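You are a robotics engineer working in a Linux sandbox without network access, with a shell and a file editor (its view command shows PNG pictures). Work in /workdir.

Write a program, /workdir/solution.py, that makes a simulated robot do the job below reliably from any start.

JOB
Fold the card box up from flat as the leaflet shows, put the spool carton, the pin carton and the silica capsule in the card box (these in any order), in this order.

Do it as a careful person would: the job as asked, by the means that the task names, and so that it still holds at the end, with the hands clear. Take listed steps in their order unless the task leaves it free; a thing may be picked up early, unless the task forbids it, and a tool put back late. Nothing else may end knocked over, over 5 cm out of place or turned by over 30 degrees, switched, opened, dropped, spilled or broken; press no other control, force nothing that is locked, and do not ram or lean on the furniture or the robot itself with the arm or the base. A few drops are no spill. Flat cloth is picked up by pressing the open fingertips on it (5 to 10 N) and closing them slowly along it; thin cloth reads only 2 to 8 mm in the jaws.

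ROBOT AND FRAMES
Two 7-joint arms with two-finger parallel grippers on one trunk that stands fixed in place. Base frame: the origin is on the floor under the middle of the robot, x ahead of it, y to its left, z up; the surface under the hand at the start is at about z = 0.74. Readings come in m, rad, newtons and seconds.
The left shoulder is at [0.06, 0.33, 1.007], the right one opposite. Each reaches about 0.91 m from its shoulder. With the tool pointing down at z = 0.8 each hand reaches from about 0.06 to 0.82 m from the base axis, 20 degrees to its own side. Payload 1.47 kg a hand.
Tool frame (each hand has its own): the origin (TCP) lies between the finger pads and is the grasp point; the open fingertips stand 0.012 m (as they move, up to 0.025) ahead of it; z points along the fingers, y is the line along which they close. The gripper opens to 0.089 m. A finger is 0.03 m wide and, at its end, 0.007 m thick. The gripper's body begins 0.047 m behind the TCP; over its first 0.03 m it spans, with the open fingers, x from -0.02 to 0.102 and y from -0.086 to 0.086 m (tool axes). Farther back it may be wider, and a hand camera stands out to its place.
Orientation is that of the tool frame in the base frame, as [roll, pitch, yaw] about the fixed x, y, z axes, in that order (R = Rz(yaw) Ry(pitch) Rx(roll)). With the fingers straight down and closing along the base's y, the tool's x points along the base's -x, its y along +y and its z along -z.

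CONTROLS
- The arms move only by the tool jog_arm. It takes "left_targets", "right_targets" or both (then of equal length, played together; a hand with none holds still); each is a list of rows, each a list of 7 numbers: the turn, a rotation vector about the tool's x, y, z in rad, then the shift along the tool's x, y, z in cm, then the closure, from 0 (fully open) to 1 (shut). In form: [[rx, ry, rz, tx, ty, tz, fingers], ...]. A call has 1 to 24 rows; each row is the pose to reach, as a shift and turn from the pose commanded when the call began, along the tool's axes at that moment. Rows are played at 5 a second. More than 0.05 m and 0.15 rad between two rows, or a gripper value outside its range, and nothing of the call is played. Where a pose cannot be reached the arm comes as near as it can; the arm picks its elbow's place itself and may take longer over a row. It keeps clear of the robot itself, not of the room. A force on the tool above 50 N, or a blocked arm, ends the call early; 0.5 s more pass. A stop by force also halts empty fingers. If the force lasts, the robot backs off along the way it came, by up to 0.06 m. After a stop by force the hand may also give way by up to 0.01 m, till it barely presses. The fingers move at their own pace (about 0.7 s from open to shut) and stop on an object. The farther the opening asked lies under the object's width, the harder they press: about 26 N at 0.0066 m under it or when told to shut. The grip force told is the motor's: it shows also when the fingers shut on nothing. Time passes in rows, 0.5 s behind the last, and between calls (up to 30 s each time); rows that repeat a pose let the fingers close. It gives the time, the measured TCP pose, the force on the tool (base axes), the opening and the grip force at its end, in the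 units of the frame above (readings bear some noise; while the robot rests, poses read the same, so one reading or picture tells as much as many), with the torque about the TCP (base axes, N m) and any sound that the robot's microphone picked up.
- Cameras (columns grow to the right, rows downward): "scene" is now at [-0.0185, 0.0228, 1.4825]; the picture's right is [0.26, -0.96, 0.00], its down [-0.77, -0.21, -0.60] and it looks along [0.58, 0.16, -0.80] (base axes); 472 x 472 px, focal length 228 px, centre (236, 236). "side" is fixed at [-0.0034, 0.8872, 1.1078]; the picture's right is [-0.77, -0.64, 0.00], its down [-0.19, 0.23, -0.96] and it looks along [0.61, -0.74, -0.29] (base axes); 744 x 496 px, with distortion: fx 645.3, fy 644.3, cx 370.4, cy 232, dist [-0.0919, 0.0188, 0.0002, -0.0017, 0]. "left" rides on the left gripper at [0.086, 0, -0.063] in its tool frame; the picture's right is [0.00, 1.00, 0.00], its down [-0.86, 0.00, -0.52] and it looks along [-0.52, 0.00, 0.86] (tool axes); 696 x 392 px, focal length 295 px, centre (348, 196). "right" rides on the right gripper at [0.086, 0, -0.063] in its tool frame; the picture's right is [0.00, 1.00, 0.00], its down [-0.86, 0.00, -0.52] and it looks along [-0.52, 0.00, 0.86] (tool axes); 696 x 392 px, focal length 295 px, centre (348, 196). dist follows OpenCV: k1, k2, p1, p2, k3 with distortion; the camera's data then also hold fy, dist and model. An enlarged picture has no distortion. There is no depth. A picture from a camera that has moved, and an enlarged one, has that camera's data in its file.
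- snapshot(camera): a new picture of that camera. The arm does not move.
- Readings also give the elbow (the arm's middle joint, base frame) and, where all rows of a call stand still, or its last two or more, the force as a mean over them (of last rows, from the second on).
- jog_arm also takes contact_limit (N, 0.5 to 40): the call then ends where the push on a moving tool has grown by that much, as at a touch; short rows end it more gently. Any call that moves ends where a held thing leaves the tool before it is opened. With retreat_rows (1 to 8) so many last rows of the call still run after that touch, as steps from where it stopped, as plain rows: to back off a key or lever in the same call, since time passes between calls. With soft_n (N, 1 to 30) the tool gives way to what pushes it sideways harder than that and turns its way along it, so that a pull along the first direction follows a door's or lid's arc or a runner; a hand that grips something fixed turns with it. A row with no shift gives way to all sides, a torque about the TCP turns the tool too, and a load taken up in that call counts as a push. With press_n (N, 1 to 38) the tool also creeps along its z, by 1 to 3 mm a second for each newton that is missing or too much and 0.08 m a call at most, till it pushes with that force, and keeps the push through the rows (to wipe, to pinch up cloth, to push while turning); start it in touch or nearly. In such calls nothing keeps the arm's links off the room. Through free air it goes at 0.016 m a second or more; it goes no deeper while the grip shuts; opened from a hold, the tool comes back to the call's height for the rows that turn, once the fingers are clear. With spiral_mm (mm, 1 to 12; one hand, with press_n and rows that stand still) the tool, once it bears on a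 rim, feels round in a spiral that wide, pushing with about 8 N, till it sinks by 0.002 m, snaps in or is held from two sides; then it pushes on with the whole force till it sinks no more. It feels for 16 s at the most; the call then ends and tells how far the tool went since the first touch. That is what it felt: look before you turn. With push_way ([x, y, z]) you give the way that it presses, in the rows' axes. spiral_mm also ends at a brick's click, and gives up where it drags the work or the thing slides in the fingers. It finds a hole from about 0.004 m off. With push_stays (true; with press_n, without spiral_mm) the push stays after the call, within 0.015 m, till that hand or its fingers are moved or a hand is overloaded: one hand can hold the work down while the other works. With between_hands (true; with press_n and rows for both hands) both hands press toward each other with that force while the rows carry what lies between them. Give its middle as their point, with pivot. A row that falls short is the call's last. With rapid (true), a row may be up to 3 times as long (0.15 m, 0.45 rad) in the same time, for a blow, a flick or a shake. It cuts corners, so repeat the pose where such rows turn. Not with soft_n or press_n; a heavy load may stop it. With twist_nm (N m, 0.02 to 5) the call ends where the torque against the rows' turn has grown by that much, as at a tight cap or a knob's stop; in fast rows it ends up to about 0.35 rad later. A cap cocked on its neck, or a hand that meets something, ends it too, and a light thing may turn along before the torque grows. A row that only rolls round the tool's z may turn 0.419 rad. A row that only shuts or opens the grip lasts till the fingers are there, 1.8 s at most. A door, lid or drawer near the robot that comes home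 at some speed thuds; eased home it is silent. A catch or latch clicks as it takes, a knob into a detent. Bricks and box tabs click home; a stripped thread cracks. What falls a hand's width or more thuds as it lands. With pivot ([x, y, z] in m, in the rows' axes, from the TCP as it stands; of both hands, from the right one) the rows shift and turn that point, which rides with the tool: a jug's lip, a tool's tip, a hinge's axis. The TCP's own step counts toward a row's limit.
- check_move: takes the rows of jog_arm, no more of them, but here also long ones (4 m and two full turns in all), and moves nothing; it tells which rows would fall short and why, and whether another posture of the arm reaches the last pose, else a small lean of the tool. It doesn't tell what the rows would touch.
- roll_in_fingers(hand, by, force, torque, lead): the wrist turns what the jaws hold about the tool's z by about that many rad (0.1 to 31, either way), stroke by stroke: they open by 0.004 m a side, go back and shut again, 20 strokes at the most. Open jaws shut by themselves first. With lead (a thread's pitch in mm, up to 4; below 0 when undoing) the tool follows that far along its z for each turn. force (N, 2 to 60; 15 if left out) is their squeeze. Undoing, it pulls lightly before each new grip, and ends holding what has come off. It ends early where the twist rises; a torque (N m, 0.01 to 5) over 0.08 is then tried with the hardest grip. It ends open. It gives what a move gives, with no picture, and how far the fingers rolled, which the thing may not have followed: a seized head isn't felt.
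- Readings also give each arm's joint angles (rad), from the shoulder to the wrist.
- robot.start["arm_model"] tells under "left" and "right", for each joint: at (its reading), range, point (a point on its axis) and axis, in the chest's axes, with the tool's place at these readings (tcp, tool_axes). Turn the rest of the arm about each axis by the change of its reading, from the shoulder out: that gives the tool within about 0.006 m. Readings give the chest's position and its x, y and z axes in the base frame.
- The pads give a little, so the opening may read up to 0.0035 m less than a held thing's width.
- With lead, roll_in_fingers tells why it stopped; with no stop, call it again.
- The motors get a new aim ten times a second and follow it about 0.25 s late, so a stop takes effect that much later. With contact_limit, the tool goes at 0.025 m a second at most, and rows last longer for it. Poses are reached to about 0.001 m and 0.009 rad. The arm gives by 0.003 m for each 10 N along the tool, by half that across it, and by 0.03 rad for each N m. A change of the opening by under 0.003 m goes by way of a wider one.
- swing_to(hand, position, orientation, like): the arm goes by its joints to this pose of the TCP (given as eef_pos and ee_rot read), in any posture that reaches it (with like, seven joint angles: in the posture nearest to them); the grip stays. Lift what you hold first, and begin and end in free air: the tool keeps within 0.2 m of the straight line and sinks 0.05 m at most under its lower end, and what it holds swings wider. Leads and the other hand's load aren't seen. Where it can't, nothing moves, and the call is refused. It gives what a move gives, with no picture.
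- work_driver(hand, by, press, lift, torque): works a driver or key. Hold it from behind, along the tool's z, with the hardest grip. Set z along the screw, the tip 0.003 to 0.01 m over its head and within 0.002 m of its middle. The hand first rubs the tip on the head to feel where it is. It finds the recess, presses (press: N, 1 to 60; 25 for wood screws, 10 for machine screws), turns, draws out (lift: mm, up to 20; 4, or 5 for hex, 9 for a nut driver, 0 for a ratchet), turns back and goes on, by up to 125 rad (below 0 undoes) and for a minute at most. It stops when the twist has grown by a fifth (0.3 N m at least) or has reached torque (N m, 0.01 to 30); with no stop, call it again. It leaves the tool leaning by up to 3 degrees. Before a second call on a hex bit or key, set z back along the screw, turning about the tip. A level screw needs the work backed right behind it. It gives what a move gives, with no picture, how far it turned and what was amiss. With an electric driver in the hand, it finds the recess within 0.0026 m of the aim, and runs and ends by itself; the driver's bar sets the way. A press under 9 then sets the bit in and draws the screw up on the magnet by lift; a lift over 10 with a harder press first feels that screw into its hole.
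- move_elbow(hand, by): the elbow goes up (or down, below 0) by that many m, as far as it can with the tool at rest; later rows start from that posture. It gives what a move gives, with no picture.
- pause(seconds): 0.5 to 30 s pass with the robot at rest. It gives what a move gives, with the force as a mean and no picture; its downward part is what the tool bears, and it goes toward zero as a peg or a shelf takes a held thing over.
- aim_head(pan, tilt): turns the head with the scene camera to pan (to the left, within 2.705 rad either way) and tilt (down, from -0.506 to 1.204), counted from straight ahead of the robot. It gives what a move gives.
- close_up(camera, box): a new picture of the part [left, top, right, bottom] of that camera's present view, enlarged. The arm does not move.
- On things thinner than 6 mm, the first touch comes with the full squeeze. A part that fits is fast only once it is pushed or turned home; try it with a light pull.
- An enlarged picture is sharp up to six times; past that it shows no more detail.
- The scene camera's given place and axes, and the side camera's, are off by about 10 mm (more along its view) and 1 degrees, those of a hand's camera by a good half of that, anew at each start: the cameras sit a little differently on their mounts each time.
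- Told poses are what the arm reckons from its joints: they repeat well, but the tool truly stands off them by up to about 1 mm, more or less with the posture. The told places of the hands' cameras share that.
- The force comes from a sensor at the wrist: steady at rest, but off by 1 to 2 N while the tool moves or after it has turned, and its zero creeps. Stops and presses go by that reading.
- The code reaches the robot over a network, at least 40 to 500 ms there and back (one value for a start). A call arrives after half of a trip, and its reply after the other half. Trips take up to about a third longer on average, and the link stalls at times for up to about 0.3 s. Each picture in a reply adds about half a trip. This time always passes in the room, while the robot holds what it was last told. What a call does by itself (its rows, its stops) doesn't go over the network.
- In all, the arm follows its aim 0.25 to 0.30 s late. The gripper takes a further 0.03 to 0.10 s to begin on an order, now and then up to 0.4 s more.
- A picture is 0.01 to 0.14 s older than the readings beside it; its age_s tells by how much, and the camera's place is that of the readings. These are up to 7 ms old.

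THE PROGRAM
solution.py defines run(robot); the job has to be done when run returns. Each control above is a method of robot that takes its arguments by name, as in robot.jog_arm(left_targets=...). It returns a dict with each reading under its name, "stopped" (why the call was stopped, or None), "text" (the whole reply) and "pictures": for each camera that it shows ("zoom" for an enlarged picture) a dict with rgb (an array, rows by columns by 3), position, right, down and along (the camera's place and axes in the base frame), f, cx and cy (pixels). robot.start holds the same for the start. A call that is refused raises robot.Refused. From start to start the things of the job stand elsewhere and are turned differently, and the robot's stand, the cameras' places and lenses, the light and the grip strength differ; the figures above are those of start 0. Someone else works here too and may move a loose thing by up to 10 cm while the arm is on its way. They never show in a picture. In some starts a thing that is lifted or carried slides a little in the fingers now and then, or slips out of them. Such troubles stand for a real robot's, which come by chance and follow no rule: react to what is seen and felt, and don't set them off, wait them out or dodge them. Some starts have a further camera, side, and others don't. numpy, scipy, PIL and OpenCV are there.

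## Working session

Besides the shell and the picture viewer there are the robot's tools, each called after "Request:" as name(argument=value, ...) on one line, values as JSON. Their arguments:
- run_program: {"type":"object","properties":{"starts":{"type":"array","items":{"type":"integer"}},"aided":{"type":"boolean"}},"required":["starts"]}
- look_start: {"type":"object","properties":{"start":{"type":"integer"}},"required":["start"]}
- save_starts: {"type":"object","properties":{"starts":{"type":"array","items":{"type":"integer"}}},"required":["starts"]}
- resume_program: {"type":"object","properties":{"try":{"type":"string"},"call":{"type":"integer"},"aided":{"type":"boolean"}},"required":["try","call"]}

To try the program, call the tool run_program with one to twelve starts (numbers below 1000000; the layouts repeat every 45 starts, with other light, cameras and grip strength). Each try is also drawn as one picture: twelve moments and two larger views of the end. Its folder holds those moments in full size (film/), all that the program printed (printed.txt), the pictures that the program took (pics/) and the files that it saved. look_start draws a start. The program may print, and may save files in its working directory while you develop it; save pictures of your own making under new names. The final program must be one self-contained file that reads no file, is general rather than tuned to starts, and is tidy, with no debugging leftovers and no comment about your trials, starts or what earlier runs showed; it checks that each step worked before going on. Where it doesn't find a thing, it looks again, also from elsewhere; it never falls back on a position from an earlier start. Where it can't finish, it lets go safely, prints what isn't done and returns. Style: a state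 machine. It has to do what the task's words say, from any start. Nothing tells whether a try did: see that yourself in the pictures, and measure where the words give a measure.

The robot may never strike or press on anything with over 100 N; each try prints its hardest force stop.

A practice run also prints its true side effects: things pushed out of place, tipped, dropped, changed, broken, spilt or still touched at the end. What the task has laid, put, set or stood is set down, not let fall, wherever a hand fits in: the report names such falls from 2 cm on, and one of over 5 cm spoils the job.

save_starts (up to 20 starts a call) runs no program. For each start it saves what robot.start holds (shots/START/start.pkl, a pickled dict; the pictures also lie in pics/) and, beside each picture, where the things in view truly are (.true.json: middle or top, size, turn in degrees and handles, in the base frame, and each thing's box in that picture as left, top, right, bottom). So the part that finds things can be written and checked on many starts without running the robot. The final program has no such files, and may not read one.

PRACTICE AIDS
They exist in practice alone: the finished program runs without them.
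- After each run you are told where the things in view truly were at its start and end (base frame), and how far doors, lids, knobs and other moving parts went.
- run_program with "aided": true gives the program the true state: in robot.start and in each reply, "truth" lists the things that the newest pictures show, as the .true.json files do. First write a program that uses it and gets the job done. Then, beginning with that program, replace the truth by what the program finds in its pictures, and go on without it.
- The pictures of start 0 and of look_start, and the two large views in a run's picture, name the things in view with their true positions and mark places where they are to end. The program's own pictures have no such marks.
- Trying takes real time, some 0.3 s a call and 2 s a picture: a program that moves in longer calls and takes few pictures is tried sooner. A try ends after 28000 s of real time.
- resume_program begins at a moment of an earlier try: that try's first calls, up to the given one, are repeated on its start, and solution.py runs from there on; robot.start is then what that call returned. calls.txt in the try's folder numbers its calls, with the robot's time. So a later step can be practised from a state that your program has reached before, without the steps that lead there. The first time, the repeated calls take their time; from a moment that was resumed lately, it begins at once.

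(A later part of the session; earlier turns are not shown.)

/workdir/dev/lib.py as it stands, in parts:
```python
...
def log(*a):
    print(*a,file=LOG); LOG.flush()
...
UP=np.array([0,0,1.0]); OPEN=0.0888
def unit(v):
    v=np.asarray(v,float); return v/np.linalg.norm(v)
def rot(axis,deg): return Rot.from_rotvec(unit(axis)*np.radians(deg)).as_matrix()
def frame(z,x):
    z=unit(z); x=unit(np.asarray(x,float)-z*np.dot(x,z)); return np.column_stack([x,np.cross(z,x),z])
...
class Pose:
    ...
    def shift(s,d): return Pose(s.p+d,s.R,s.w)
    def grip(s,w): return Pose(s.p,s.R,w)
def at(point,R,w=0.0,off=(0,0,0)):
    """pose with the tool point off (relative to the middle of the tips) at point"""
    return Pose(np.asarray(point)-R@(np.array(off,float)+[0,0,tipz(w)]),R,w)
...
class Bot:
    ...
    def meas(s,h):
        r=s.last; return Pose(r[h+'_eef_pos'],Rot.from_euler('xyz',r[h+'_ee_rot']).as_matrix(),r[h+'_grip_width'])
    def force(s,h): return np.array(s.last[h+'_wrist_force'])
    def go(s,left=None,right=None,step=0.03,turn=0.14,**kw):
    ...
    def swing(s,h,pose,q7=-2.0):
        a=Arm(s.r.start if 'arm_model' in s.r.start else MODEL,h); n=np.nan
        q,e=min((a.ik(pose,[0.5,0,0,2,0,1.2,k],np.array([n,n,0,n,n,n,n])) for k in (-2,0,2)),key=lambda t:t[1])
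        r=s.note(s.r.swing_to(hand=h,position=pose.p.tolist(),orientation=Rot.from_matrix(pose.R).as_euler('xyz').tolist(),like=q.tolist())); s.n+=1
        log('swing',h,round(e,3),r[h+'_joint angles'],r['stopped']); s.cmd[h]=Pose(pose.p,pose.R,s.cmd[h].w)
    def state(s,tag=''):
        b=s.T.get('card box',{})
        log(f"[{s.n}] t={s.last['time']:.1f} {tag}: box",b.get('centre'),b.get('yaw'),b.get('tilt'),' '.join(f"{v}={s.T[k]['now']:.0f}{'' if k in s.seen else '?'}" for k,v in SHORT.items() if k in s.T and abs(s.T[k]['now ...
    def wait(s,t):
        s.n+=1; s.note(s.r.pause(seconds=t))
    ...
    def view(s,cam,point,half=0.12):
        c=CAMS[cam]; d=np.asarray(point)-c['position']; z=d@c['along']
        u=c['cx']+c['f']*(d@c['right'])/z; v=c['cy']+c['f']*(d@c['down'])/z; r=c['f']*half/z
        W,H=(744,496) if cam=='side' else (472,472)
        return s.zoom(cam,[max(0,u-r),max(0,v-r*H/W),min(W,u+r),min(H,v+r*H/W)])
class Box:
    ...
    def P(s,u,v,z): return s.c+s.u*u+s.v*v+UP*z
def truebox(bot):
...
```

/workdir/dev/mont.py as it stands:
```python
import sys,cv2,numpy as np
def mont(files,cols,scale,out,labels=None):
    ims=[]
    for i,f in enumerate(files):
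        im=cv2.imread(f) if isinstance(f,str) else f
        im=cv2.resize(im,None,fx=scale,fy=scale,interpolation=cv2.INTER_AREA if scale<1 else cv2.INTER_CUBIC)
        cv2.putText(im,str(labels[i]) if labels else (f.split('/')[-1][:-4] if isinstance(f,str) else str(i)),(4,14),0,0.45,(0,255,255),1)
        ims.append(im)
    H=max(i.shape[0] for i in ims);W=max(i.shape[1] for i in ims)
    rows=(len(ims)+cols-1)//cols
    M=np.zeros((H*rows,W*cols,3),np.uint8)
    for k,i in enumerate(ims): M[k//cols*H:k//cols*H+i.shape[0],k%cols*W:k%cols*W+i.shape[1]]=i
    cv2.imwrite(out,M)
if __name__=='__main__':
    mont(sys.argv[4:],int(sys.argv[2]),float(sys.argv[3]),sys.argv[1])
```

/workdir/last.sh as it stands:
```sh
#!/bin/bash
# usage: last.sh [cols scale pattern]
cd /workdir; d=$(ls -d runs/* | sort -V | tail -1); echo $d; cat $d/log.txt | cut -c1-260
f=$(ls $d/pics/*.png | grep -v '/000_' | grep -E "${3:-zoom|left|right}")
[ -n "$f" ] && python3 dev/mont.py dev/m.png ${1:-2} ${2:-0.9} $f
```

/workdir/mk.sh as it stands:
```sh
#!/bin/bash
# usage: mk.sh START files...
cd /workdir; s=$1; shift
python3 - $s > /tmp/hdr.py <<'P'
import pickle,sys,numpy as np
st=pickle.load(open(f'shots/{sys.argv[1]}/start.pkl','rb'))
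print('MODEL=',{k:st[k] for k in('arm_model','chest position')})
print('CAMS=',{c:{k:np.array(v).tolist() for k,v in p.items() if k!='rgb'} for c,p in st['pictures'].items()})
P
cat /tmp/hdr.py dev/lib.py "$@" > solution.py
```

```bash
cd /workdir; ./last.sh 3 0.8
```

```text
runs/015_start1
[0] t=62.1 start: box [0.518, -0.038, 0.741] 93.0 0 B=133 FL [-1.6  2.8 28. ] FR [-2.2  0.4  4.4]
[3] t=93.3 held: box [0.519, -0.038, 0.741] 93.0 0 B=133 FL [-1.   2.2 27.6] FR [-1.7 -0.1  3.7]
[4] t=96.2    released: box [0.519, -0.038, 0.741] 93.0 0 B=79 FL [-1.3  2.3 27.8] FR [-0.1 -0.1 -0.1]
[5] t=99.0 at 140: box [0.519, -0.038, 0.741] 93.0 0 B=134 lb=-1 rb=-1 FL [-0.8  2.  27.4] FR [-2.9  0.5  4.5]
[6] t=101.6    released: box [0.519, -0.038, 0.741] 93.0 0 B=80 lb=-1 rb=-1 FL [-1.   2.  27.3] FR [ 0.1 -0.1 -0.2]
[7] t=104.3 at 140: box [0.519, -0.038, 0.741] 93.0 0 B=135 lb=-2 rb=-2 FL [-0.8  2.  27. ] FR [-3.3 -0.3  4.6]
[8] t=107.0    released: box [0.519, -0.038, 0.741] 93.0 0 B=80 lb=-1 rb=-1 FL [-1.   1.9 27.2] FR [-0.3  0.4 -0.1]
[9] t=109.8 at 140: box [0.519, -0.038, 0.741] 93.0 0 B=135 lb=-1 rb=-1 FL [-0.7  1.7 27.2] FR [-2.5  0.9  3.6]
[10] t=112.4    released: box [0.519, -0.038, 0.741] 93.0 0 B=80 lb=-1 rb=-1 FL [-0.3  1.5 26.9] FR [ 0.  -0.1  0.2]
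[11] t=115.2 at 140: box [0.519, -0.038, 0.741] 93.0 0 B=135 lb=-2 rb=-2 FL [-0.4  1.5 27.2] FR [-3.  -0.3  4.3]
[15] t=207.3 held: box [0.52, -0.038, 0.741] 93.0 0 B=135 lb=-2 rb=-2 FL [ 1.1  1.2 26.3] FR [-2.5 -0.3  3.8]
[16] t=211.1    released: box [0.52, -0.038, 0.741] 93.0 0 B=80 lb=-1 rb=-1 FL [ 0.9  1.1 26.8] FR [-0.5  0.3  0.1]
[18] t=216.5 ear 90: box [0.52, -0.038, 0.741] 93.0 0 B=89 lb=84 rb=-1 FL [ 1.1  1.1 26.7] FR [-0.6 -0.7 -0.2]
[19] t=219.1   released: box [0.52, -0.038, 0.741] 93.0 0 B=80 lb=42 rb=-1 FL [ 1.1  1.2 26.6] FR [ 0.1  0.2 -0.1]
[20] t=222.2 ear 130: box [0.52, -0.038, 0.741] 93.0 0 B=81 lb=132 rb=-1 FL [ 1.2  1.1 26.9] FR [ 0.9 -1.   0. ]
[21] t=225.1   released: box [0.52, -0.038, 0.741] 93.0 0 B=77 lb=70 rb=-1 FL [ 1.2  1.  26.8] FR [-0.1  0.1 -0.1]
[22] t=228.4 ear 160: box [0.52, -0.038, 0.741] 93.0 0 B=75 lb=165 rb=-1 FL [ 1.2  1.  26.5] FR [0.8 0.  0.4]
[24] t=231.8   released: box [0.52, -0.038, 0.741] 93.0 0 B=75 lb=90 rb=-1 FL [ 1.3  1.3 26.7] FR [-0.1 -0.2  0.1]
[25] t=235.2 ear 180: box [0.52, -0.038, 0.741] 93.0 0 B=50 lb=172 rb=-1 FL [ 1.1  1.2 26.9] FR [ 3.9 -2.1  2.2]
[26] t=238.4   released: box [0.52, -0.038, 0.741] 93.0 0 B=64 lb=97 rb=-1 FL [ 1.2  0.9 26.5] FR [-0.2 -0.3 -0.3]
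```

View /workdir/dev/m.png

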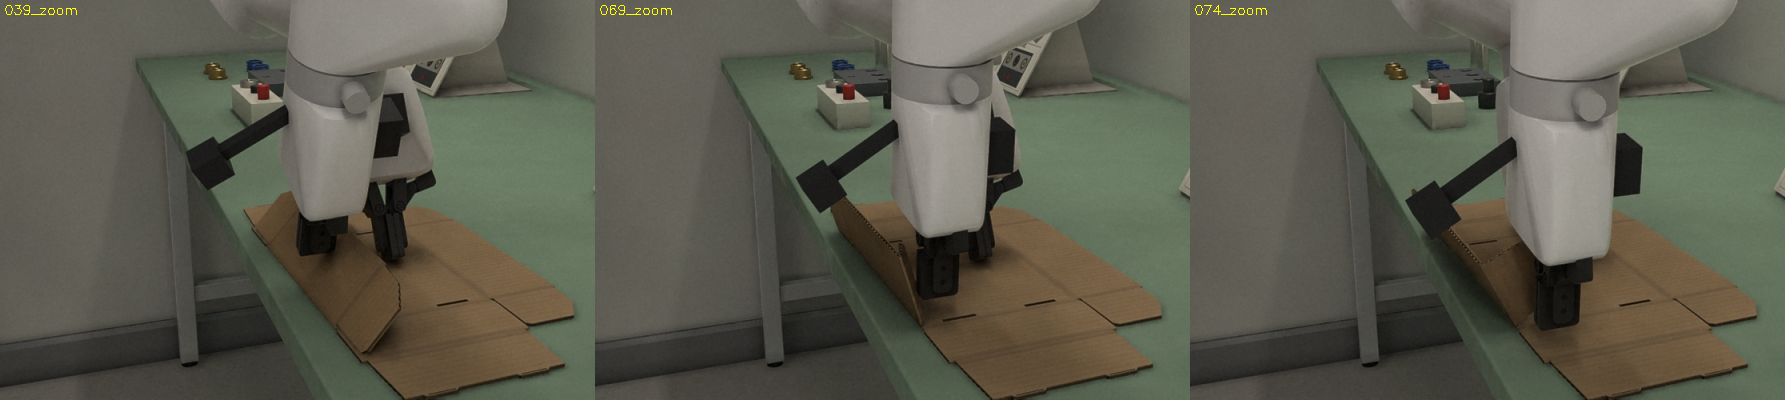

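```bash
cd /workdir
cat > dev/e1.py <<'E'
def run(robot):
    bot=Bot(robot); B=truebox(bot); bot.state('start')
    R0=frame(-UP,[-1,0,0]); way=[0,0,1]
    bot.swing('left',at(B.P(0.12,0,0.15),R0,0)); bot.swing('right',at(B.P(-0.12,0,0.15),R0,0))
    for w,f,d,step,tilt in ((0.02,3,(0,-0.03),0.002,0),(0.02,3,(0,0.03),0.005,0),(0.02,3,(0,-0.03),0.03,0),(0.02,1.5,(0,0.02),0.005,0),(0.02,15,(0,-0.03),0.005,0),(0.02,4,(0.02,0),0.005,0),(0.02,4,(-0.02,0.02),0.005,0),(0.02,4,(0,-0.03),0.005,20),(0.02,4,(0,0.03),0.005,20)):
        B=truebox(bot); R=rot([0,1,0],-tilt)@R0; off=(0.015,0,0); D=np.array([d[1],d[0],0])
        l,r=at(B.P(0.12,0,0.0035),R,w,off),at(B.P(-0.12,0,0.0035),R,w,off)
        bot.go(left=[l.shift(UP*0.01),l,l],right=[r.shift(UP*0.01),r,r])
        bot.go(left=[l]*4+[l.shift(D)]*2,right=[r]*4+[r.shift(D)]*2,step=step,press_n=f,push_way=(R.T@-UP).tolist())
        log(w,f,D,step,tilt,'box',(truebox(bot).c-B.c)[:2],'hand',(bot.meas('left').p-l.p)[:2],bot.force('left'),bot.force('right'))
        bot.go(left=bot.cmd['left'].shift(UP*0.01),right=bot.cmd['right'].shift(UP*0.01))
        log('     offs',bot.meas('left').p-bot.cmd['left'].p)
        for h in bot.cmd: bot.cmd[h]=bot.meas(h).grip(w)
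E
./mk.sh 1 dev/e1.py
```

```text
(no output)
```

Request:
run_program(starts=[22,5,41], aided=true)

```text
start 22: the program ran to its end; ended at 49 s after 29 calls; force stops 0; side effects: none; picture: runs/016_start22/film.png
truly, at the start (base frame, m): card box middle [0.469, 0.007, 0.741], turned -94.0 degrees; spool carton middle [0.396, 0.38, 0.756], turned 110.0 degrees; card box inside top [0.473, 0.007, 0.743], turned -94.0 degrees; pin carton middle [0.333, -0.285, 0.756], turned -33.0 degrees; silica capsule middle [0.664, -0.213, 0.757], turned 74.0 degrees; card box left front ear middle [0.38, 0.148, 0.741], turned to 0.0 degrees (shut 90.0, open 0.0); card box right inner wall middle [0.456, -0.201, 0.741], turned to 0.0 degrees (shut 90.0, open 0.0); card box right wall top middle [0.458, -0.167, 0.741], turned to 0.0 degrees (shut 90.0, open 0.0); card box right outer wall middle [0.46, -0.132, 0.741], turned to 0.0 degrees (shut 90.0, open 0.0); card box front wall middle [0.371, 0.013, 0.741], turned to 0.0 degrees (shut 90.0, open 0.0); card box right front ear middle [0.364, -0.121, 0.741], turned to 0.0 degrees (shut 90.0, open 0.0); card box left outer wall middle [0.477, 0.147, 0.741], turned to 0.0 degrees (shut 90.0, open 0.0); card box left wall top middle [0.479, 0.182, 0.741], turned to 0.0 degrees (shut 90.0, open 0.0); card box left inner wall middle [0.482, 0.216, 0.741], turned to 0.0 degrees (shut 90.0, open 0.0); card box right back ear middle [0.557, -0.133, 0.741], turned to 0.0 degrees (shut 90.0, open 0.0); card box left back ear middle [0.574, 0.136, 0.741], turned to 0.0 degrees (shut 90.0, open 0.0)
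truly, at the end (base frame, m): card box middle [0.456, 0.009, 0.742], turned -93.0 degrees; spool carton middle [0.396, 0.38, 0.756], turned 110.0 degrees; card box inside top [0.46, 0.009, 0.743], turned -93.0 degrees; pin carton middle [0.333, -0.285, 0.756], turned -33.0 degrees; silica capsule middle [0.664, -0.213, 0.757], turned 74.0 degrees; card box right outer wall middle [0.448, -0.13, 0.741], turned to -0.0 degrees (shut 90.0, open 0.0); card box left outer wall middle [0.463, 0.149, 0.741], turned to -0.0 degrees (shut 90.0, open 0.0); card box left wall top middle [0.465, 0.184, 0.742], turned to 0.3 degrees (shut 90.0, open 0.0); card box right wall top middle [0.447, -0.165, 0.742], turned to 0.2 degrees (shut 90.0, open 0.0); card box left back ear middle [0.56, 0.139, 0.742], turned to 0.0 degrees (shut 90.0, open 0.0); card box right back ear middle [0.545, -0.13, 0.742], turned to 0.0 degrees (shut 90.0, open 0.0); card box left inner wall middle [0.467, 0.218, 0.742], turned to -0.0 degrees (shut 90.0, open 0.0); card box right inner wall middle [0.445, -0.2, 0.742], turned to -0.0 degrees (shut 90.0, open 0.0); card box right front ear middle [0.352, -0.12, 0.742], turned to 0.0 degrees (shut 90.0, open 0.0); card box left front ear middle [0.366, 0.149, 0.742], turned to 0.0 degrees (shut 90.0, open 0.0); card box back wall middle [0.554, 0.004, 0.742], turned to 0.0 degrees (shut 90.0, open 0.0)
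truly, parts that move: card box left front ear turns from 90 (shut) to 0 (open) degrees: 0 at the start, 0 to 0 on the way, 0 at the end; card box right inner wall turns from 90 (shut) to 0 (open) degrees: 0 at the start, 0 to 0 on the way, -0 at the end; card box right wall top turns from 90 (shut) to 0 (open) degrees: 0 at the start, 0 to 0.2 on the way, 0.2 at the end; card box right outer wall turns from 90 (shut) to 0 (open) degrees: 0 at the start, 0 to 0 on the way, -0 at the end; card box front wall turns from 90 (shut) to 0 (open) degrees: 0 at the start, 0 to 0 on the way, 0 at the end; card box right front ear turns from 90 (shut) to 0 (open) degrees: 0 at the start, 0 to 0 on the way, 0 at the end; card box left outer wall turns from 90 (shut) to 0 (open) degrees: 0 at the start, 0 to 0 on the way, -0 at the end; card box left wall top turns from 90 (shut) to 0 (open) degrees: 0 at the start, 0 to 0.3 on the way, 0.3 at the end

start 5: the program ran to its end; ended at 59 s after 29 calls; force stops 0; side effects: none; picture: runs/016_start5/film.png
truly, at the start (base frame, m): card box middle [0.578, -0.068, 0.741], turned 91.0 degrees; spool carton middle [0.54, 0.343, 0.756], turned -160.0 degrees; card box inside top [0.574, -0.068, 0.743], turned 91.0 degrees; pin carton middle [0.483, -0.418, 0.756], turned -156.0 degrees; silica capsule middle [0.607, -0.447, 0.757], turned -152.0 degrees; card box left back ear middle [0.484, -0.205, 0.741], turned to 0.0 degrees (shut 90.0, open 0.0); card box right back ear middle [0.479, 0.065, 0.741], turned to 0.0 degrees (shut 90.0, open 0.0); card box left inner wall middle [0.582, -0.277, 0.741], turned to 0.0 degrees (shut 90.0, open 0.0); card box left wall top middle [0.581, -0.243, 0.741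], turned to 0.0 degrees (shut 90.0, open 0.0); card box left outer wall middle [0.581, -0.208, 0.741], turned to 0.0 degrees (shut 90.0, open 0.0); card box right wall top middle [0.574, 0.107, 0.741], turned to 0.0 degrees (shut 90.0, open 0.0); card box right inner wall middle [0.574, 0.141, 0.741], turned to 0.0 degrees (shut 90.0, open 0.0); card box right outer wall middle [0.575, 0.072, 0.741], turned to 0.0 degrees (shut 90.0, open 0.0); card box back wall middle [0.48, -0.07, 0.741], turned to 0.0 degrees (shut 90.0, open 0.0); card box left front ear middle [0.677, -0.201, 0.741], turned to 0.0 degrees (shut 90.0, open 0.0); card box right front ear middle [0.672, 0.069, 0.741], turned to 0.0 degrees (shut 90.0, open 0.0)
truly, at the end (base frame, m): card box middle [0.564, -0.07, 0.742], turned 91.0 degrees; spool carton middle [0.54, 0.343, 0.756], turned -160.0 degrees; card box inside top [0.56, -0.07, 0.743], turned 91.0 degrees; pin carton middle [0.483, -0.418, 0.756], turned -156.0 degrees; silica capsule middle [0.607, -0.447, 0.757], turned -152.0 degrees; card box left outer wall middle [0.566, -0.21, 0.742], turned to 0.0 degrees (shut 90.0, open 0.0); card box right outer wall middle [0.561, 0.07, 0.741], turned to -0.0 degrees (shut 90.0, open 0.0); card box right wall top middle [0.56, 0.105, 0.742], turned to 0.4 degrees (shut 90.0, open 0.0); card box left wall top middle [0.567, -0.244, 0.742], turned to 0.2 degrees (shut 90.0, open 0.0); card box right front ear middle [0.658, 0.067, 0.742], turned to 0.0 degrees (shut 90.0, open 0.0); card box left front ear middle [0.663, -0.203, 0.742], turned to 0.1 degrees (shut 90.0, open 0.0); card box right inner wall middle [0.559, 0.139, 0.742], turned to 0.1 degrees (shut 90.0, open 0.0); card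 box left inner wall middle [0.568, -0.279, 0.742], turned to 0.0 degrees (shut 90.0, open 0.0); card box left back ear middle [0.469, -0.206, 0.742], turned to 0.1 degrees (shut 90.0, open 0.0); card box right back ear middle [0.464, 0.063, 0.742], turned to 0.0 degrees (shut 90.0, open 0.0); card box front wall middle [0.662, -0.068, 0.742], turned to 0.1 degrees (shut 90.0, open 0.0)
truly, parts that move: card box left back ear turns from 90 (shut) to 0 (open) degrees: 0 at the start, 0 to 0.1 on the way, 0.1 at the end; card box right back ear turns from 90 (shut) to 0 (open) degrees: 0 at the start, 0 to 0 on the way, 0 at the end; card box left inner wall turns from 90 (shut) to 0 (open) degrees: 0 at the start, 0 to 0 on the way, 0 at the end; card box left wall top turns from 90 (shut) to 0 (open) degrees: 0 at the start, 0 to 0.2 on the way, 0.2 at the end; card box left outer wall turns from 90 (shut) to 0 (open) degrees: 0 at the start, 0 to 0 on the way, 0 at the end; card box right wall top turns from 90 (shut) to 0 (open) degrees: 0 at the start, 0 to 0.4 on the way, 0.4 at the end; card box right inner wall turns from 90 (shut) to 0 (open) degrees: 0 at the start, 0 to 0.1 on the way, 0.1 at the end; card box right outer wall turns from 90 (shut) to 0 (open) degrees: 0 at the start, 0 to 0 on the way, -0 at the end

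start 41: the program ran to its end; ended at 52 s after 29 calls; force stops 0; side effects: none; picture: runs/016_start41/film.png
truly, at the start (base frame, m): card box middle [0.549, 0.009, 0.741], turned -75.0 degrees; spool carton middle [0.554, 0.395, 0.756], turned 82.0 degrees; card box inside top [0.552, 0.01, 0.743], turned -75.0 degrees; pin carton middle [0.757, -0.231, 0.756], turned -138.0 degrees; silica capsule middle [0.611, -0.329, 0.757], turned 87.0 degrees; card box left front ear middle [0.42, 0.114, 0.741], turned to 0.0 degrees (shut 90.0, open 0.0); card box left wall top middle [0.503, 0.178, 0.741], turned to 0.0 degrees (shut 90.0, open 0.0); card box left outer wall middle [0.512, 0.144, 0.741], turned to 0.0 degrees (shut 90.0, open 0.0); card box left inner wall middle [0.493, 0.211, 0.741], turned to 0.0 degrees (shut 90.0, open 0.0); card box front wall middle [0.454, -0.017, 0.741], turned to 0.0 degrees (shut 90.0, open 0.0); card box left back ear middle [0.606, 0.165, 0.741], turned to 0.0 degrees (shut 90.0, open 0.0); card box back wall middle [0.643, 0.035, 0.741], turned to 0.0 degrees (shut 90.0, open 0.0); card box right front ear middle [0.491, -0.146, 0.741], turned to 0.0 degrees (shut 90.0, open 0.0); card box right outer wall middle [0.585, -0.126, 0.741], turned to 0.0 degrees (shut 90.0, open 0.0); card box right back ear middle [0.677, -0.096, 0.741], turned to 0.0 degrees (shut 90.0, open 0.0); card box right wall top middle [0.595, -0.16, 0.741], turned to 0.0 degrees (shut 90.0, open 0.0)
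truly, at the end (base frame, m): card box middle [0.555, 0.01, 0.741], turned -75.0 degrees; spool carton middle [0.554, 0.395, 0.756], turned 82.0 degrees; card box inside top [0.559, 0.011, 0.743], turned -75.0 degrees; pin carton middle [0.757, -0.231, 0.756], turned -138.0 degrees; silica capsule middle [0.611, -0.329, 0.757], turned 87.0 degrees; card box right outer wall middle [0.591, -0.125, 0.741], turned to -0.0 degrees (shut 90.0, open 0.0); card box left outer wall middle [0.52, 0.146, 0.741], turned to -0.0 degrees (shut 90.0, open 0.0); card box right wall top middle [0.599, -0.159, 0.742], turned to 0.3 degrees (shut 90.0, open 0.0); card box left wall top middle [0.511, 0.179, 0.742], turned to 0.2 degrees (shut 90.0, open 0.0); card box right back ear middle [0.683, -0.096, 0.742], turned to 0.2 degrees (shut 90.0, open 0.0); card box right inner wall middle [0.608, -0.192, 0.742], turned to -0.0 degrees (shut 90.0, open 0.0); card box left back ear middle [0.614, 0.165, 0.742], turned to 0.0 degrees (shut 90.0, open 0.0); card box left inner wall middle [0.502, 0.212, 0.742], turned to 0.0 degrees (shut 90.0, open 0.0); card box right front ear middle [0.496, -0.145, 0.742], turned to 0.2 degrees (shut 90.0, open 0.0); card box left front ear middle [0.427, 0.116, 0.742], turned to 0.0 degrees (shut 90.0, open 0.0); card box back wall middle [0.65, 0.035, 0.742], turned to 0.0 degrees (shut 90.0, open 0.0)
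truly, parts that move: card box left front ear turns from 90 (shut) to 0 (open) degrees: 0 at the start, 0 to 0 on the way, 0 at the end; card box left wall top turns from 90 (shut) to 0 (open) degrees: 0 at the start, 0 to 0.2 on the way, 0.2 at the end; card box left outer wall turns from 90 (shut) to 0 (open) degrees: 0 at the start, 0 to 0 on the way, -0 at the end; card box left inner wall turns from 90 (shut) to 0 (open) degrees: 0 at the start, 0 to 0 on the way, 0 at the end; card box front wall turns from 90 (shut) to 0 (open) degrees: 0 at the start, 0 to 0.2 on the way, 0.2 at the end; card box left back ear turns from 90 (shut) to 0 (open) degrees: 0 at the start, 0 to 0 on the way, 0 at the end; card box back wall turns from 90 (shut) to 0 (open) degrees: 0 at the start, 0 to 0 on the way, 0 at the end; card box right front ear turns from 90 (shut) to 0 (open) degrees: 0 at the start, 0 to 0.2 on the way, 0.2 at the end
```

```bash
cd /workdir; for d in $(ls -d runs/* | sort -V | tail -3); do echo $d; grep -v -e swing -e offs $d/log.txt; done; grep offs $d/log.txt
```

```text
runs/016_start5
[0] t=0.0 start: box [0.578, -0.068, 0.741] 91.0 0  FL [0. 0. 0.] FR [0. 0. 0.]
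0.02 3 [-0.03  0.    0.  ] 0.002 0 box [-0.0193 -0.0002] hand [-0.03   -0.0001] [1.2 0.2 2.8] [ 1.  -0.1  2.9]
0.02 3 [0.03 0.   0.  ] 0.005 0 box [0.0177 0.0002] hand [0.0306 0.001 ] [-1.3 -0.4  3. ] [-0.9  0.4  2.7]
0.02 3 [-0.03  0.    0.  ] 0.03 0 box [-0.013  -0.0004] hand [-0.0292 -0.0006] [ 1.  -0.8  3. ] [2.2 0.3 4.4]
0.02 1.5 [0.02 0.   0.  ] 0.005 0 box [0.0077 0.    ] hand [0.0199 0.0003] [ 0.1 -0.2  0.4] [-0.1 -0.3  0.8]
0.02 15 [-0.03  0.    0.  ] 0.005 0 box [-0.017  -0.0005] hand [-0.0218  0.0001] [ 5.5  1.4 14.8] [ 5.6 -1.  15.9]
0.02 4 [0.   0.02 0.  ] 0.005 0 box [0.0008 0.011 ] hand [-0.0011  0.02  ] [ 0.1 -1.3  3.7] [-0.4 -1.8  4.6]
0.02 4 [ 0.02 -0.02  0.  ] 0.005 0 box [ 0.0145 -0.0113] hand [ 0.0201 -0.0202] [-0.7  0.6  2.9] [-0.9  1.1  2.9]
0.02 4 [-0.03  0.    0.  ] 0.005 20 box [-0.0233 -0.0001] hand [-0.029  -0.0002] [1.8 0.3 4. ] [ 2.1 -0.3  4.2]
0.02 4 [0.03 0.   0.  ] 0.005 20 box [ 0.0245 -0.0006] hand [ 0.03   -0.0012] [-1.  -1.2  2.9] [-2.3 -0.1  5.3]
runs/016_start22
[0] t=0.0 start: box [0.469, 0.007, 0.741] -94.0 0  FL [0. 0. 0.] FR [0. 0. 0.]
0.02 3 [-0.03  0.    0.  ] 0.002 0 box [-0.0185  0.0029] hand [-0.0299  0.0001] [1.  0.6 3.3] [ 0.5 -0.6  3.4]
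0.02 3 [0.03 0.   0.  ] 0.005 0 box [ 0.019 -0.   ] hand [0.0309 0.0002] [-1.1 -0.1  3.4] [-1.1 -0.5  2.9]
0.02 3 [-0.03  0.    0.  ] 0.03 0 box [-0.012  0.001] hand [-0.0291 -0.0006] [ 1.2 -0.5  3.1] [1.7 0.2 3.2]
0.02 1.5 [0.02 0.   0.  ] 0.005 0 box [0.005  0.0001] hand [0.0192 0.    ] [-0.4  0.2  0.5] [ 0.  -0.2  0.3]
0.02 15 [-0.03  0.    0.  ] 0.005 0 box [-0.0165 -0.0009] hand [-0.0232 -0.0021] [ 4.3  0.  13.4] [ 5.5 -0.8 14.6]
   ! ['stopped in row 1 (left hand): the held thing left the tool; the commanded pose is now the measured one']
0.02 4 [0.   0.02 0.  ] 0.005 0 box [0.0007 0.0107] hand [0.0004 0.0196] [-0.3 -1.1  3. ] [ 0.5 -1.2  2.9]
0.02 4 [ 0.02 -0.02  0.  ] 0.005 0 box [ 0.0155 -0.0126] hand [ 0.0198 -0.0201] [-0.7  1.1  3.8] [-1.   1.1  3.4]
0.02 4 [-0.03  0.    0.  ] 0.005 20 box [-0.0228  0.0002] hand [-0.0304  0.    ] [0.2 1.2 4.4] [1.9 0.7 5.4]
0.02 4 [0.03 0.   0.  ] 0.005 20 box [0.0233 0.0003] hand [0.0296 0.0003] [-1.9  0.6  4.3] [-1.9  0.1  3.4]
runs/016_start41
[0] t=0.0 start: box [0.549, 0.009, 0.741] -75.0 0  FL [0. 0. 0.] FR [0. 0. 0.]
0.02 3 [-0.03  0.    0.  ] 0.002 0 box [-0.0141 -0.0001] hand [-0.0299  0.0001] [ 1.6 -0.1  2.9] [ 1.  -0.3  3.1]
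0.02 3 [0.03 0.   0.  ] 0.005 0 box [ 0.0206 -0.0001] hand [ 0.0309 -0.0009] [-1.3  0.1  3. ] [-0.3 -0.1  0.8]
0.02 3 [-0.03  0.    0.  ] 0.03 0 box [-0.0068  0.0002] hand [-0.0295 -0.0013] [ 1.6 -0.5  3.4] [1.1 0.9 3.6]
0.02 1.5 [0.02 0.   0.  ] 0.005 0 box [ 0.01   -0.0003] hand [0.0214 0.0006] [0.3 0.2 0.5] [-1.1  0.2  2.7]
0.02 15 [-0.03  0.    0.  ] 0.005 0 box [-0.0155  0.0007] hand [-0.0228 -0.0011] [ 5.1  0.7 14.3] [ 6.6 -0.8 14.1]
0.02 4 [0.   0.02 0.  ] 0.005 0 box [0.001 0.007] hand [-0.0001  0.0188] [-0.2 -1.9  4.6] [-0.2 -1.2  4.3]
0.02 4 [ 0.02 -0.02  0.  ] 0.005 0 box [ 0.0162 -0.0077] hand [ 0.02   -0.0199] [-1.3  0.4  3.2] [-0.9  1.6  4.4]
0.02 4 [-0.03  0.    0.  ] 0.005 20 box [-0.0217 -0.0001] hand [-0.0287 -0.0003] [1.5 0.2 4.5] [2.1 0.  4.1]
0.02 4 [0.03 0.   0.  ] 0.005 20 box [ 0.0248 -0.0005] hand [0.0301 0.0001] [-1.9  0.5  4. ] [-1.1  0.4  3.5]
     offs [-0.0007  0.0005 -0.001 ]
     offs [-0.0005  0.001  -0.0011]
     offs [-0.0015  0.0007 -0.0026]
     offs [-0.0006 -0.0002 -0.0008]
     offs [-0.0065  0.0005 -0.0098]
     offs [-0.0009  0.0015 -0.0021]
     offs [-0.0006  0.0004 -0.0014]
     offs [-0.0011 -0.0001 -0.0025]
     offs [-0.0005  0.0007 -0.0024]
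```

```bash
cd /workdir
cat > dev/e2.py <<'E'
SIDE={'left':1,'right':-1}; OTHER={'left':'right','right':'left'}
cosd=lambda a:np.cos(np.radians(a)); sind=lambda a:np.sin(np.radians(a))
def span(a,b,d): return np.linspace(a,b,2+int(abs(b-a)/d))
def sync(bot,*hs):
    for h in hs: bot.cmd[h]=bot.meas(h).grip(bot.cmd[h].w)
def jl(bot,h): log('     q',h,np.round(bot.last[h+'_joint angles'],2))
def home(bot,h):
    bot.go(**{h:bot.cmd[h].shift(UP*max(0.01,0.9-bot.cmd[h].p[2]))})
    bot.swing(h,Pose([0.42,SIDE[h]*0.27,0.96],frame(-UP,[1,0,0]),0))
def drag(bot,goal):
    for i in range(5):
        B=truebox(bot); log('drag',B.c,B.u)
        if np.linalg.norm(B.c-goal.c)<0.005 and abs(B.u[0])<0.02: break
        P={}
        for h,s in SIDE.items():
            R=frame([sind(20),0,-cosd(20)],[1,0,0]); a=B.P(s*0.14,0,0.0035); b=goal.P(s*0.14,0,0.0035)
            P[h]=[at(p,R,0.02,(-0.015,0,0)) for p in (a,a+(b-a)*1.2)]
        bot.go(**{h:[p[0].shift(UP*0.03)] for h,p in P.items()}); sync(bot,*SIDE)
        bot.go(**{h:[p[0]]*2 for h,p in P.items()},step=0.015)
        bot.go(**{h:[p[0]]*3+[p[1]] for h,p in P.items()},step=0.007,press_n=4,push_way=(R.T@-UP).tolist())
        bot.go(**{h:bot.cmd[h].shift(UP*0.03) for h in SIDE}); sync(bot,*SIDE)
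    for h in SIDE: bot.go(**{h:bot.cmd[h].shift(UP*0.08)})
def wall(bot,lean=30):
    B=truebox(bot); RL=frame(-UP-0.4*B.u,B.u)
    def RR(t): return frame(rot(B.u,-t)@unit(-UP+0.45*B.u),-B.v)
    def F(a,r=0.048,back=0.002):
        return at(B.P(-0.01,-0.0666-r*cosd(a)-back*sind(a)+np.interp(a,[0,50],[0,0.005]),0.0016+r*sind(a)-back*cosd(a)),RR(np.interp(a,[20,90],[lean,0])),0,(-0.015,0,0))
    bot.swing('right',F(0,0.08,-0.13).shift(-B.u*0.06)); bot.swing('left',at(B.P(0.05,0.02,0.13),RL,0))
    H=lambda z: at(B.P(0.02,0.018,z),RL,0.0,(0.015,0,0))
    bot.go(left=[H(0.09)]*3+[H(0.015),H(0.003),H(0.003)],right=[F(0,0.08,-0.06)]*3+[F(0,0.08,-0.03)])
    bot.go(left=[bot.cmd['left']]*4,press_n=26,push_way=(RL.T@-UP).tolist(),push_stays=True); bot.state('press L')
    bot.go(right=[F(0,0.08,0.025),F(0,0.05,0.025)]); bot.state('under'); jl(bot,'right')
    bot.go(right=[F(a) for a in span(-10,134,10)]+[F(134)]*2); bot.state('over'); jl(bot,'right')
    bot.wait(20)
    bot.go(right=[F(a) for a in span(134,55,15)]+[F(55).shift(UP*0.07)]); bot.state('released'); sync(bot,'right')
def unhold(bot,h):
    bot.go(**{h:bot.cmd[h].shift(UP*0.12)}); sync(bot,h)
def grip(bot,h,u):
    B=truebox(bot); s=SIDE[h]; R=frame(-UP,s*B.u); G=lambda z,w:Pose(B.P(u,-0.0666-0.008,z),R,w)
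    bot.swing(h,G(0.15,0.05)); bot.go(**{h:[G(0.13,0.05)]*2+[G(0.05,0.05)]})
    bot.go(**{h:[G(0.05,0.03),G(0.05,0.015).shift(B.v*0.003),G(0.05,0.008).shift(B.v*0.006)]+[G(0.05,0).shift(B.v*0.008)]*3}); bot.state('gripped'); log(bot.meas(h).w)
def ungrip(bot,h):
    c=bot.cmd[h]; bot.go(**{h:[c.grip(0.05)]*3+[c.grip(0.05).shift(UP*0.1)]}); sync(bot,h); bot.state('let go')
def about(p,c,R): return Pose(c+R@(p.p-c),R@p.R,p.w)
def turn(bot):
    B=truebox(bot); home(bot,'right'); grip(bot,'left',0); c=bot.cmd['left']; up=c.shift(UP*0.008)
    bot.go(left=[up]+[about(up,B.c,rot(UP,-a)) for a in span(0,180,7.5)]+[about(c,B.c,rot(UP,180))]*2); bot.state('turned'); jl(bot,'left')
    ungrip(bot,'left')
def ears(bot,h,top=152):
    B=truebox(bot); s=SIDE[h]; R=frame(-UP-0.15*s*B.u,B.v)
    def E(k,a,z=0.016,r=0.04):
        d=s*B.u*cosd(a)-k*B.v*sind(a); n=-s*B.u*sind(a)-k*B.v*cosd(a)
        return at(B.P(s*0.1049,k*0.0716,z)+d*r-n*0.016,R,0)
    bot.swing(h,E(-1,-40,0.13))
    for k in(-1,1):
        bot.go(**{h:[E(k,-40,0.09)]*2+[E(k,-40)]+[E(k,a) for a in span(-40,top,12)]+[E(k,top)]*3}); bot.state(f'ear {k}')
        bot.go(**{h:[E(k,a) for a in span(top,60,15)]+[E(k,60,0.09)]}); bot.state(f'  released')
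def flap(B,s,ang,rho=0.112,lean=45):
    o=s*B.u; R=frame(-UP*cosd(lean)-o*sind(lean),B.v)
    return at(B.P(s*0.1083,0,0.0016)+rho*(o*cosd(ang)+UP*sind(ang))+0.005*(o*sind(ang)-UP*cosd(ang)),R,0)
def raise_end(bot,h):
    B=truebox(bot); s=SIDE[h]; g=OTHER[h]; c=bot.cmd[g]; o=s*B.u
    out=flap(B,s,4,0.15)
    bot.swing(h,out.shift(UP*0.12)); 
    bot.go(**{h:[out.shift(UP*0.02),out],g:[c,about(c,B.P(-s*0.2,0,0),rot(np.cross(o,UP),5))]}); bot.state('tilted'); jl(bot,h)
    bot.go(**{h:[flap(B,s,5,0.115)]}); bot.view('side',B.P(0,0,0.05),0.3)
    bot.go(**{h:[flap(B,s,12),flap(B,s,20),flap(B,s,28)]+[flap(B,s,a) for a in span(36,100,8)],g:[bot.cmd[g],about(c,B.P(-s*0.2,0,0),rot(np.cross(o,UP),2.5)),c]}); bot.state('raised'); jl(bot,h)
def roll(bot,h):
    B=truebox(bot); s=SIDE[h]; o=s*B.u
    def T(gam):
        r=np.interp(gam,[100,180,270],[0.042,0.042,0.052]); b=min(gam,180)
        i=np.array([0.1083+0.0068*cosd(b)+r*cosd(gam)+0.0016*sind(gam),0.0646+0.0068*sind(b)+r*sind(gam)-0.0016*cosd(gam)])
        lean=np.interp(gam,[160,180,225,255],[45,40,12,0]); w=min(0.075,(0.1105-i[0])/cosd(lean)+np.interp(gam,[130,175],[0.04,0]))
        R=frame(-UP*cosd(lean)-o*sind(lean),B.v); mid=i+w/2*np.array([cosd(lean),-sind(lean)])
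        return at(B.P(s*mid[0],0,mid[1]),R,w)
    lo=110
    for g in (150,180,210,240,260,270):
        bot.go(**{h:[T(x) for x in span(lo,g,6)]},step=0.015); bot.state(f'roll {g}'); lo=g
        if g in(180,240): bot.view('side',B.P(s*0.06,0,0.06),0.17)
    c=bot.cmd[h]; bot.go(**{h:[c.grip(0)]*4}); bot.state('squeezed'); log(bot.meas(h).w)
    bot.go(**{h:[c.grip(0.03)]*3+[c.grip(0.03).shift(UP*0.11)]}); bot.state('done'); sync(bot,h)
def run(robot):
    bot=Bot(robot); bot.state('start')
    for h in SIDE: home(bot,h)
    drag(bot,Box([0.42+0.093,0],np.pi/2))
    wall(bot); unhold(bot,'left'); turn(bot); wall(bot)
    ears(bot,'right'); unhold(bot,'left'); home(bot,'left'); grip(bot,'right',-0.05); ears(bot,'left')
    raise_end(bot,'left'); B=truebox(bot); bot.go(left=[flap(B,1,a) for a in span(100,40,12)]+[flap(B,1,35,0.16)]); bot.state('back'); home(bot,'left')
    ungrip(bot,'right'); home(bot,'right'); grip(bot,'left',0.05); raise_end(bot,'right'); roll(bot,'right'); home(bot,'right'); ungrip(bot,'left'); home(bot,'left')
    grip(bot,'right',-0.05); B=truebox(bot); bot.swing('left',flap(B,1,25,0.17).shift(UP*0.07)); bot.go(left=[flap(B,1,25,0.16)]+[flap(B,1,a) for a in span(25,100,8)]); roll(bot,'left'); home(bot,'left'); ungrip(bot,'right'); home(bot,'right')
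    bot.view('side',B.P(0,0,0.05),0.17)
E
./mk.sh 1 dev/e2.py
```

```text
(no output)
```

Request:
run_program(starts=[1], aided=true)

```text
start 1: the program ran to its end; ended at 300 s after 114 calls; force stops 0; side effects: none; picture: runs/017_start1/film.png
truly, at the start (base frame, m): card box middle [0.535, -0.034, 0.741], turned 91.0 degrees; spool carton middle [0.646, 0.347, 0.756], turned 166.0 degrees; card box inside top [0.531, -0.034, 0.743], turned 91.0 degrees; pin carton middle [0.739, -0.345, 0.756], turned -10.0 degrees; silica capsule middle [0.655, -0.298, 0.757], turned -48.0 degrees; card box left inner wall middle [0.539, -0.243, 0.741], turned to 0.0 degrees (shut 90.0, open 0.0); card box left wall top middle [0.538, -0.209, 0.741], turned to 0.0 degrees (shut 90.0, open 0.0); card box left outer wall middle [0.538, -0.174, 0.741], turned to 0.0 degrees (shut 90.0, open 0.0); card box left front ear middle [0.634, -0.167, 0.741], turned to 0.0 degrees (shut 90.0, open 0.0); card box right back ear middle [0.435, 0.099, 0.741], turned to 0.0 degrees (shut 90.0, open 0.0); card box right inner wall middle [0.531, 0.175, 0.741], turned to 0.0 degrees (shut 90.0, open 0.0); card box right wall top middle [0.531, 0.141, 0.741], turned to 0.0 degrees (shut 90.0, open 0.0); card box left back ear middle [0.441, -0.17, 0.741], turned to 0.0 degrees (shut 90.0, open 0.0); card box right outer wall middle [0.532, 0.106, 0.741], turned to 0.0 degrees (shut 90.0, open 0.0); card box back wall middle [0.437, -0.036, 0.741], turned to -0.0 degrees (shut 90.0, open 0.0); card box right front ear middle [0.629, 0.103, 0.741], turned to 0.0 degrees (shut 90.0, open 0.0)
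truly, at the end (base frame, m): card box middle [0.524, -0.008, 0.741], turned -88.0 degrees; spool carton middle [0.646, 0.347, 0.756], turned 166.0 degrees; card box inside top [0.528, -0.008, 0.743], turned -88.0 degrees; pin carton middle [0.739, -0.345, 0.756], turned -10.0 degrees; silica capsule middle [0.655, -0.298, 0.757], turned -48.0 degrees; card box right inner wall middle [0.529, -0.135, 0.817], turned to 65.9 degrees (shut 90.0, open 0.0); card box right wall top middle [0.529, -0.157, 0.793], turned to 22.6 degrees (shut 90.0, open 0.0); card box left wall top middle [0.518, 0.14, 0.794], turned to 27.6 degrees (shut 90.0, open 0.0); card box left inner wall middle [0.519, 0.114, 0.814], turned to 68.7 degrees (shut 90.0, open 0.0); card box right front ear middle [0.483, -0.116, 0.778], turned to 86.7 degrees (shut 90.0, open 0.0); card box left front ear middle [0.475, 0.095, 0.778], turned to 89.4 degrees (shut 90.0, open 0.0); card box right outer wall middle [0.529, -0.136, 0.766], turned to 50.4 degrees (shut 90.0, open 0.0); card box left outer wall middle [0.519, 0.12, 0.766], turned to 51.4 degrees (shut 90.0, open 0.0); card box right back ear middle [0.572, -0.115, 0.778], turned to 82.1 degrees (shut 90.0, open 0.0); card box left back ear middle [0.564, 0.103, 0.778], turned to 81.0 degrees (shut 90.0, open 0.0); card box front wall middle [0.45, -0.011, 0.772], turned to 75.5 degrees (shut 90.0, open 0.0)
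truly, parts that move: card box left inner wall turns from 90 (shut) to 0 (open) degrees: 0 at the start, -0.1 to 118 on the way, 68.7 at the end; card box left wall top turns from 90 (shut) to 0 (open) degrees: 0 at the start, 0 to 54.1 on the way, 27.6 at the end; card box left outer wall turns from 90 (shut) to 0 (open) degrees: 0 at the start, 0 to 90.4 on the way, 51.4 at the end; card box left front ear turns from 90 (shut) to 0 (open) degrees: 0 at the start, 0 to 162.8 on the way, 89.4 at the end; card box right back ear turns from 90 (shut) to 0 (open) degrees: 0 at the start, 0 to 154.4 on the way, 82.1 at the end; card box right inner wall turns from 90 (shut) to 0 (open) degrees: 0 at the start, -0.1 to 115.3 on the way, 65.9 at the end; card box right wall top turns from 90 (shut) to 0 (open) degrees: 0 at the start, 0 to 46.7 on the way, 22.6 at the end; card box left back ear turns from 90 (shut) to 0 (open) degrees: 0 at the start, 0 to 152.2 on the way, 81 at the end
```

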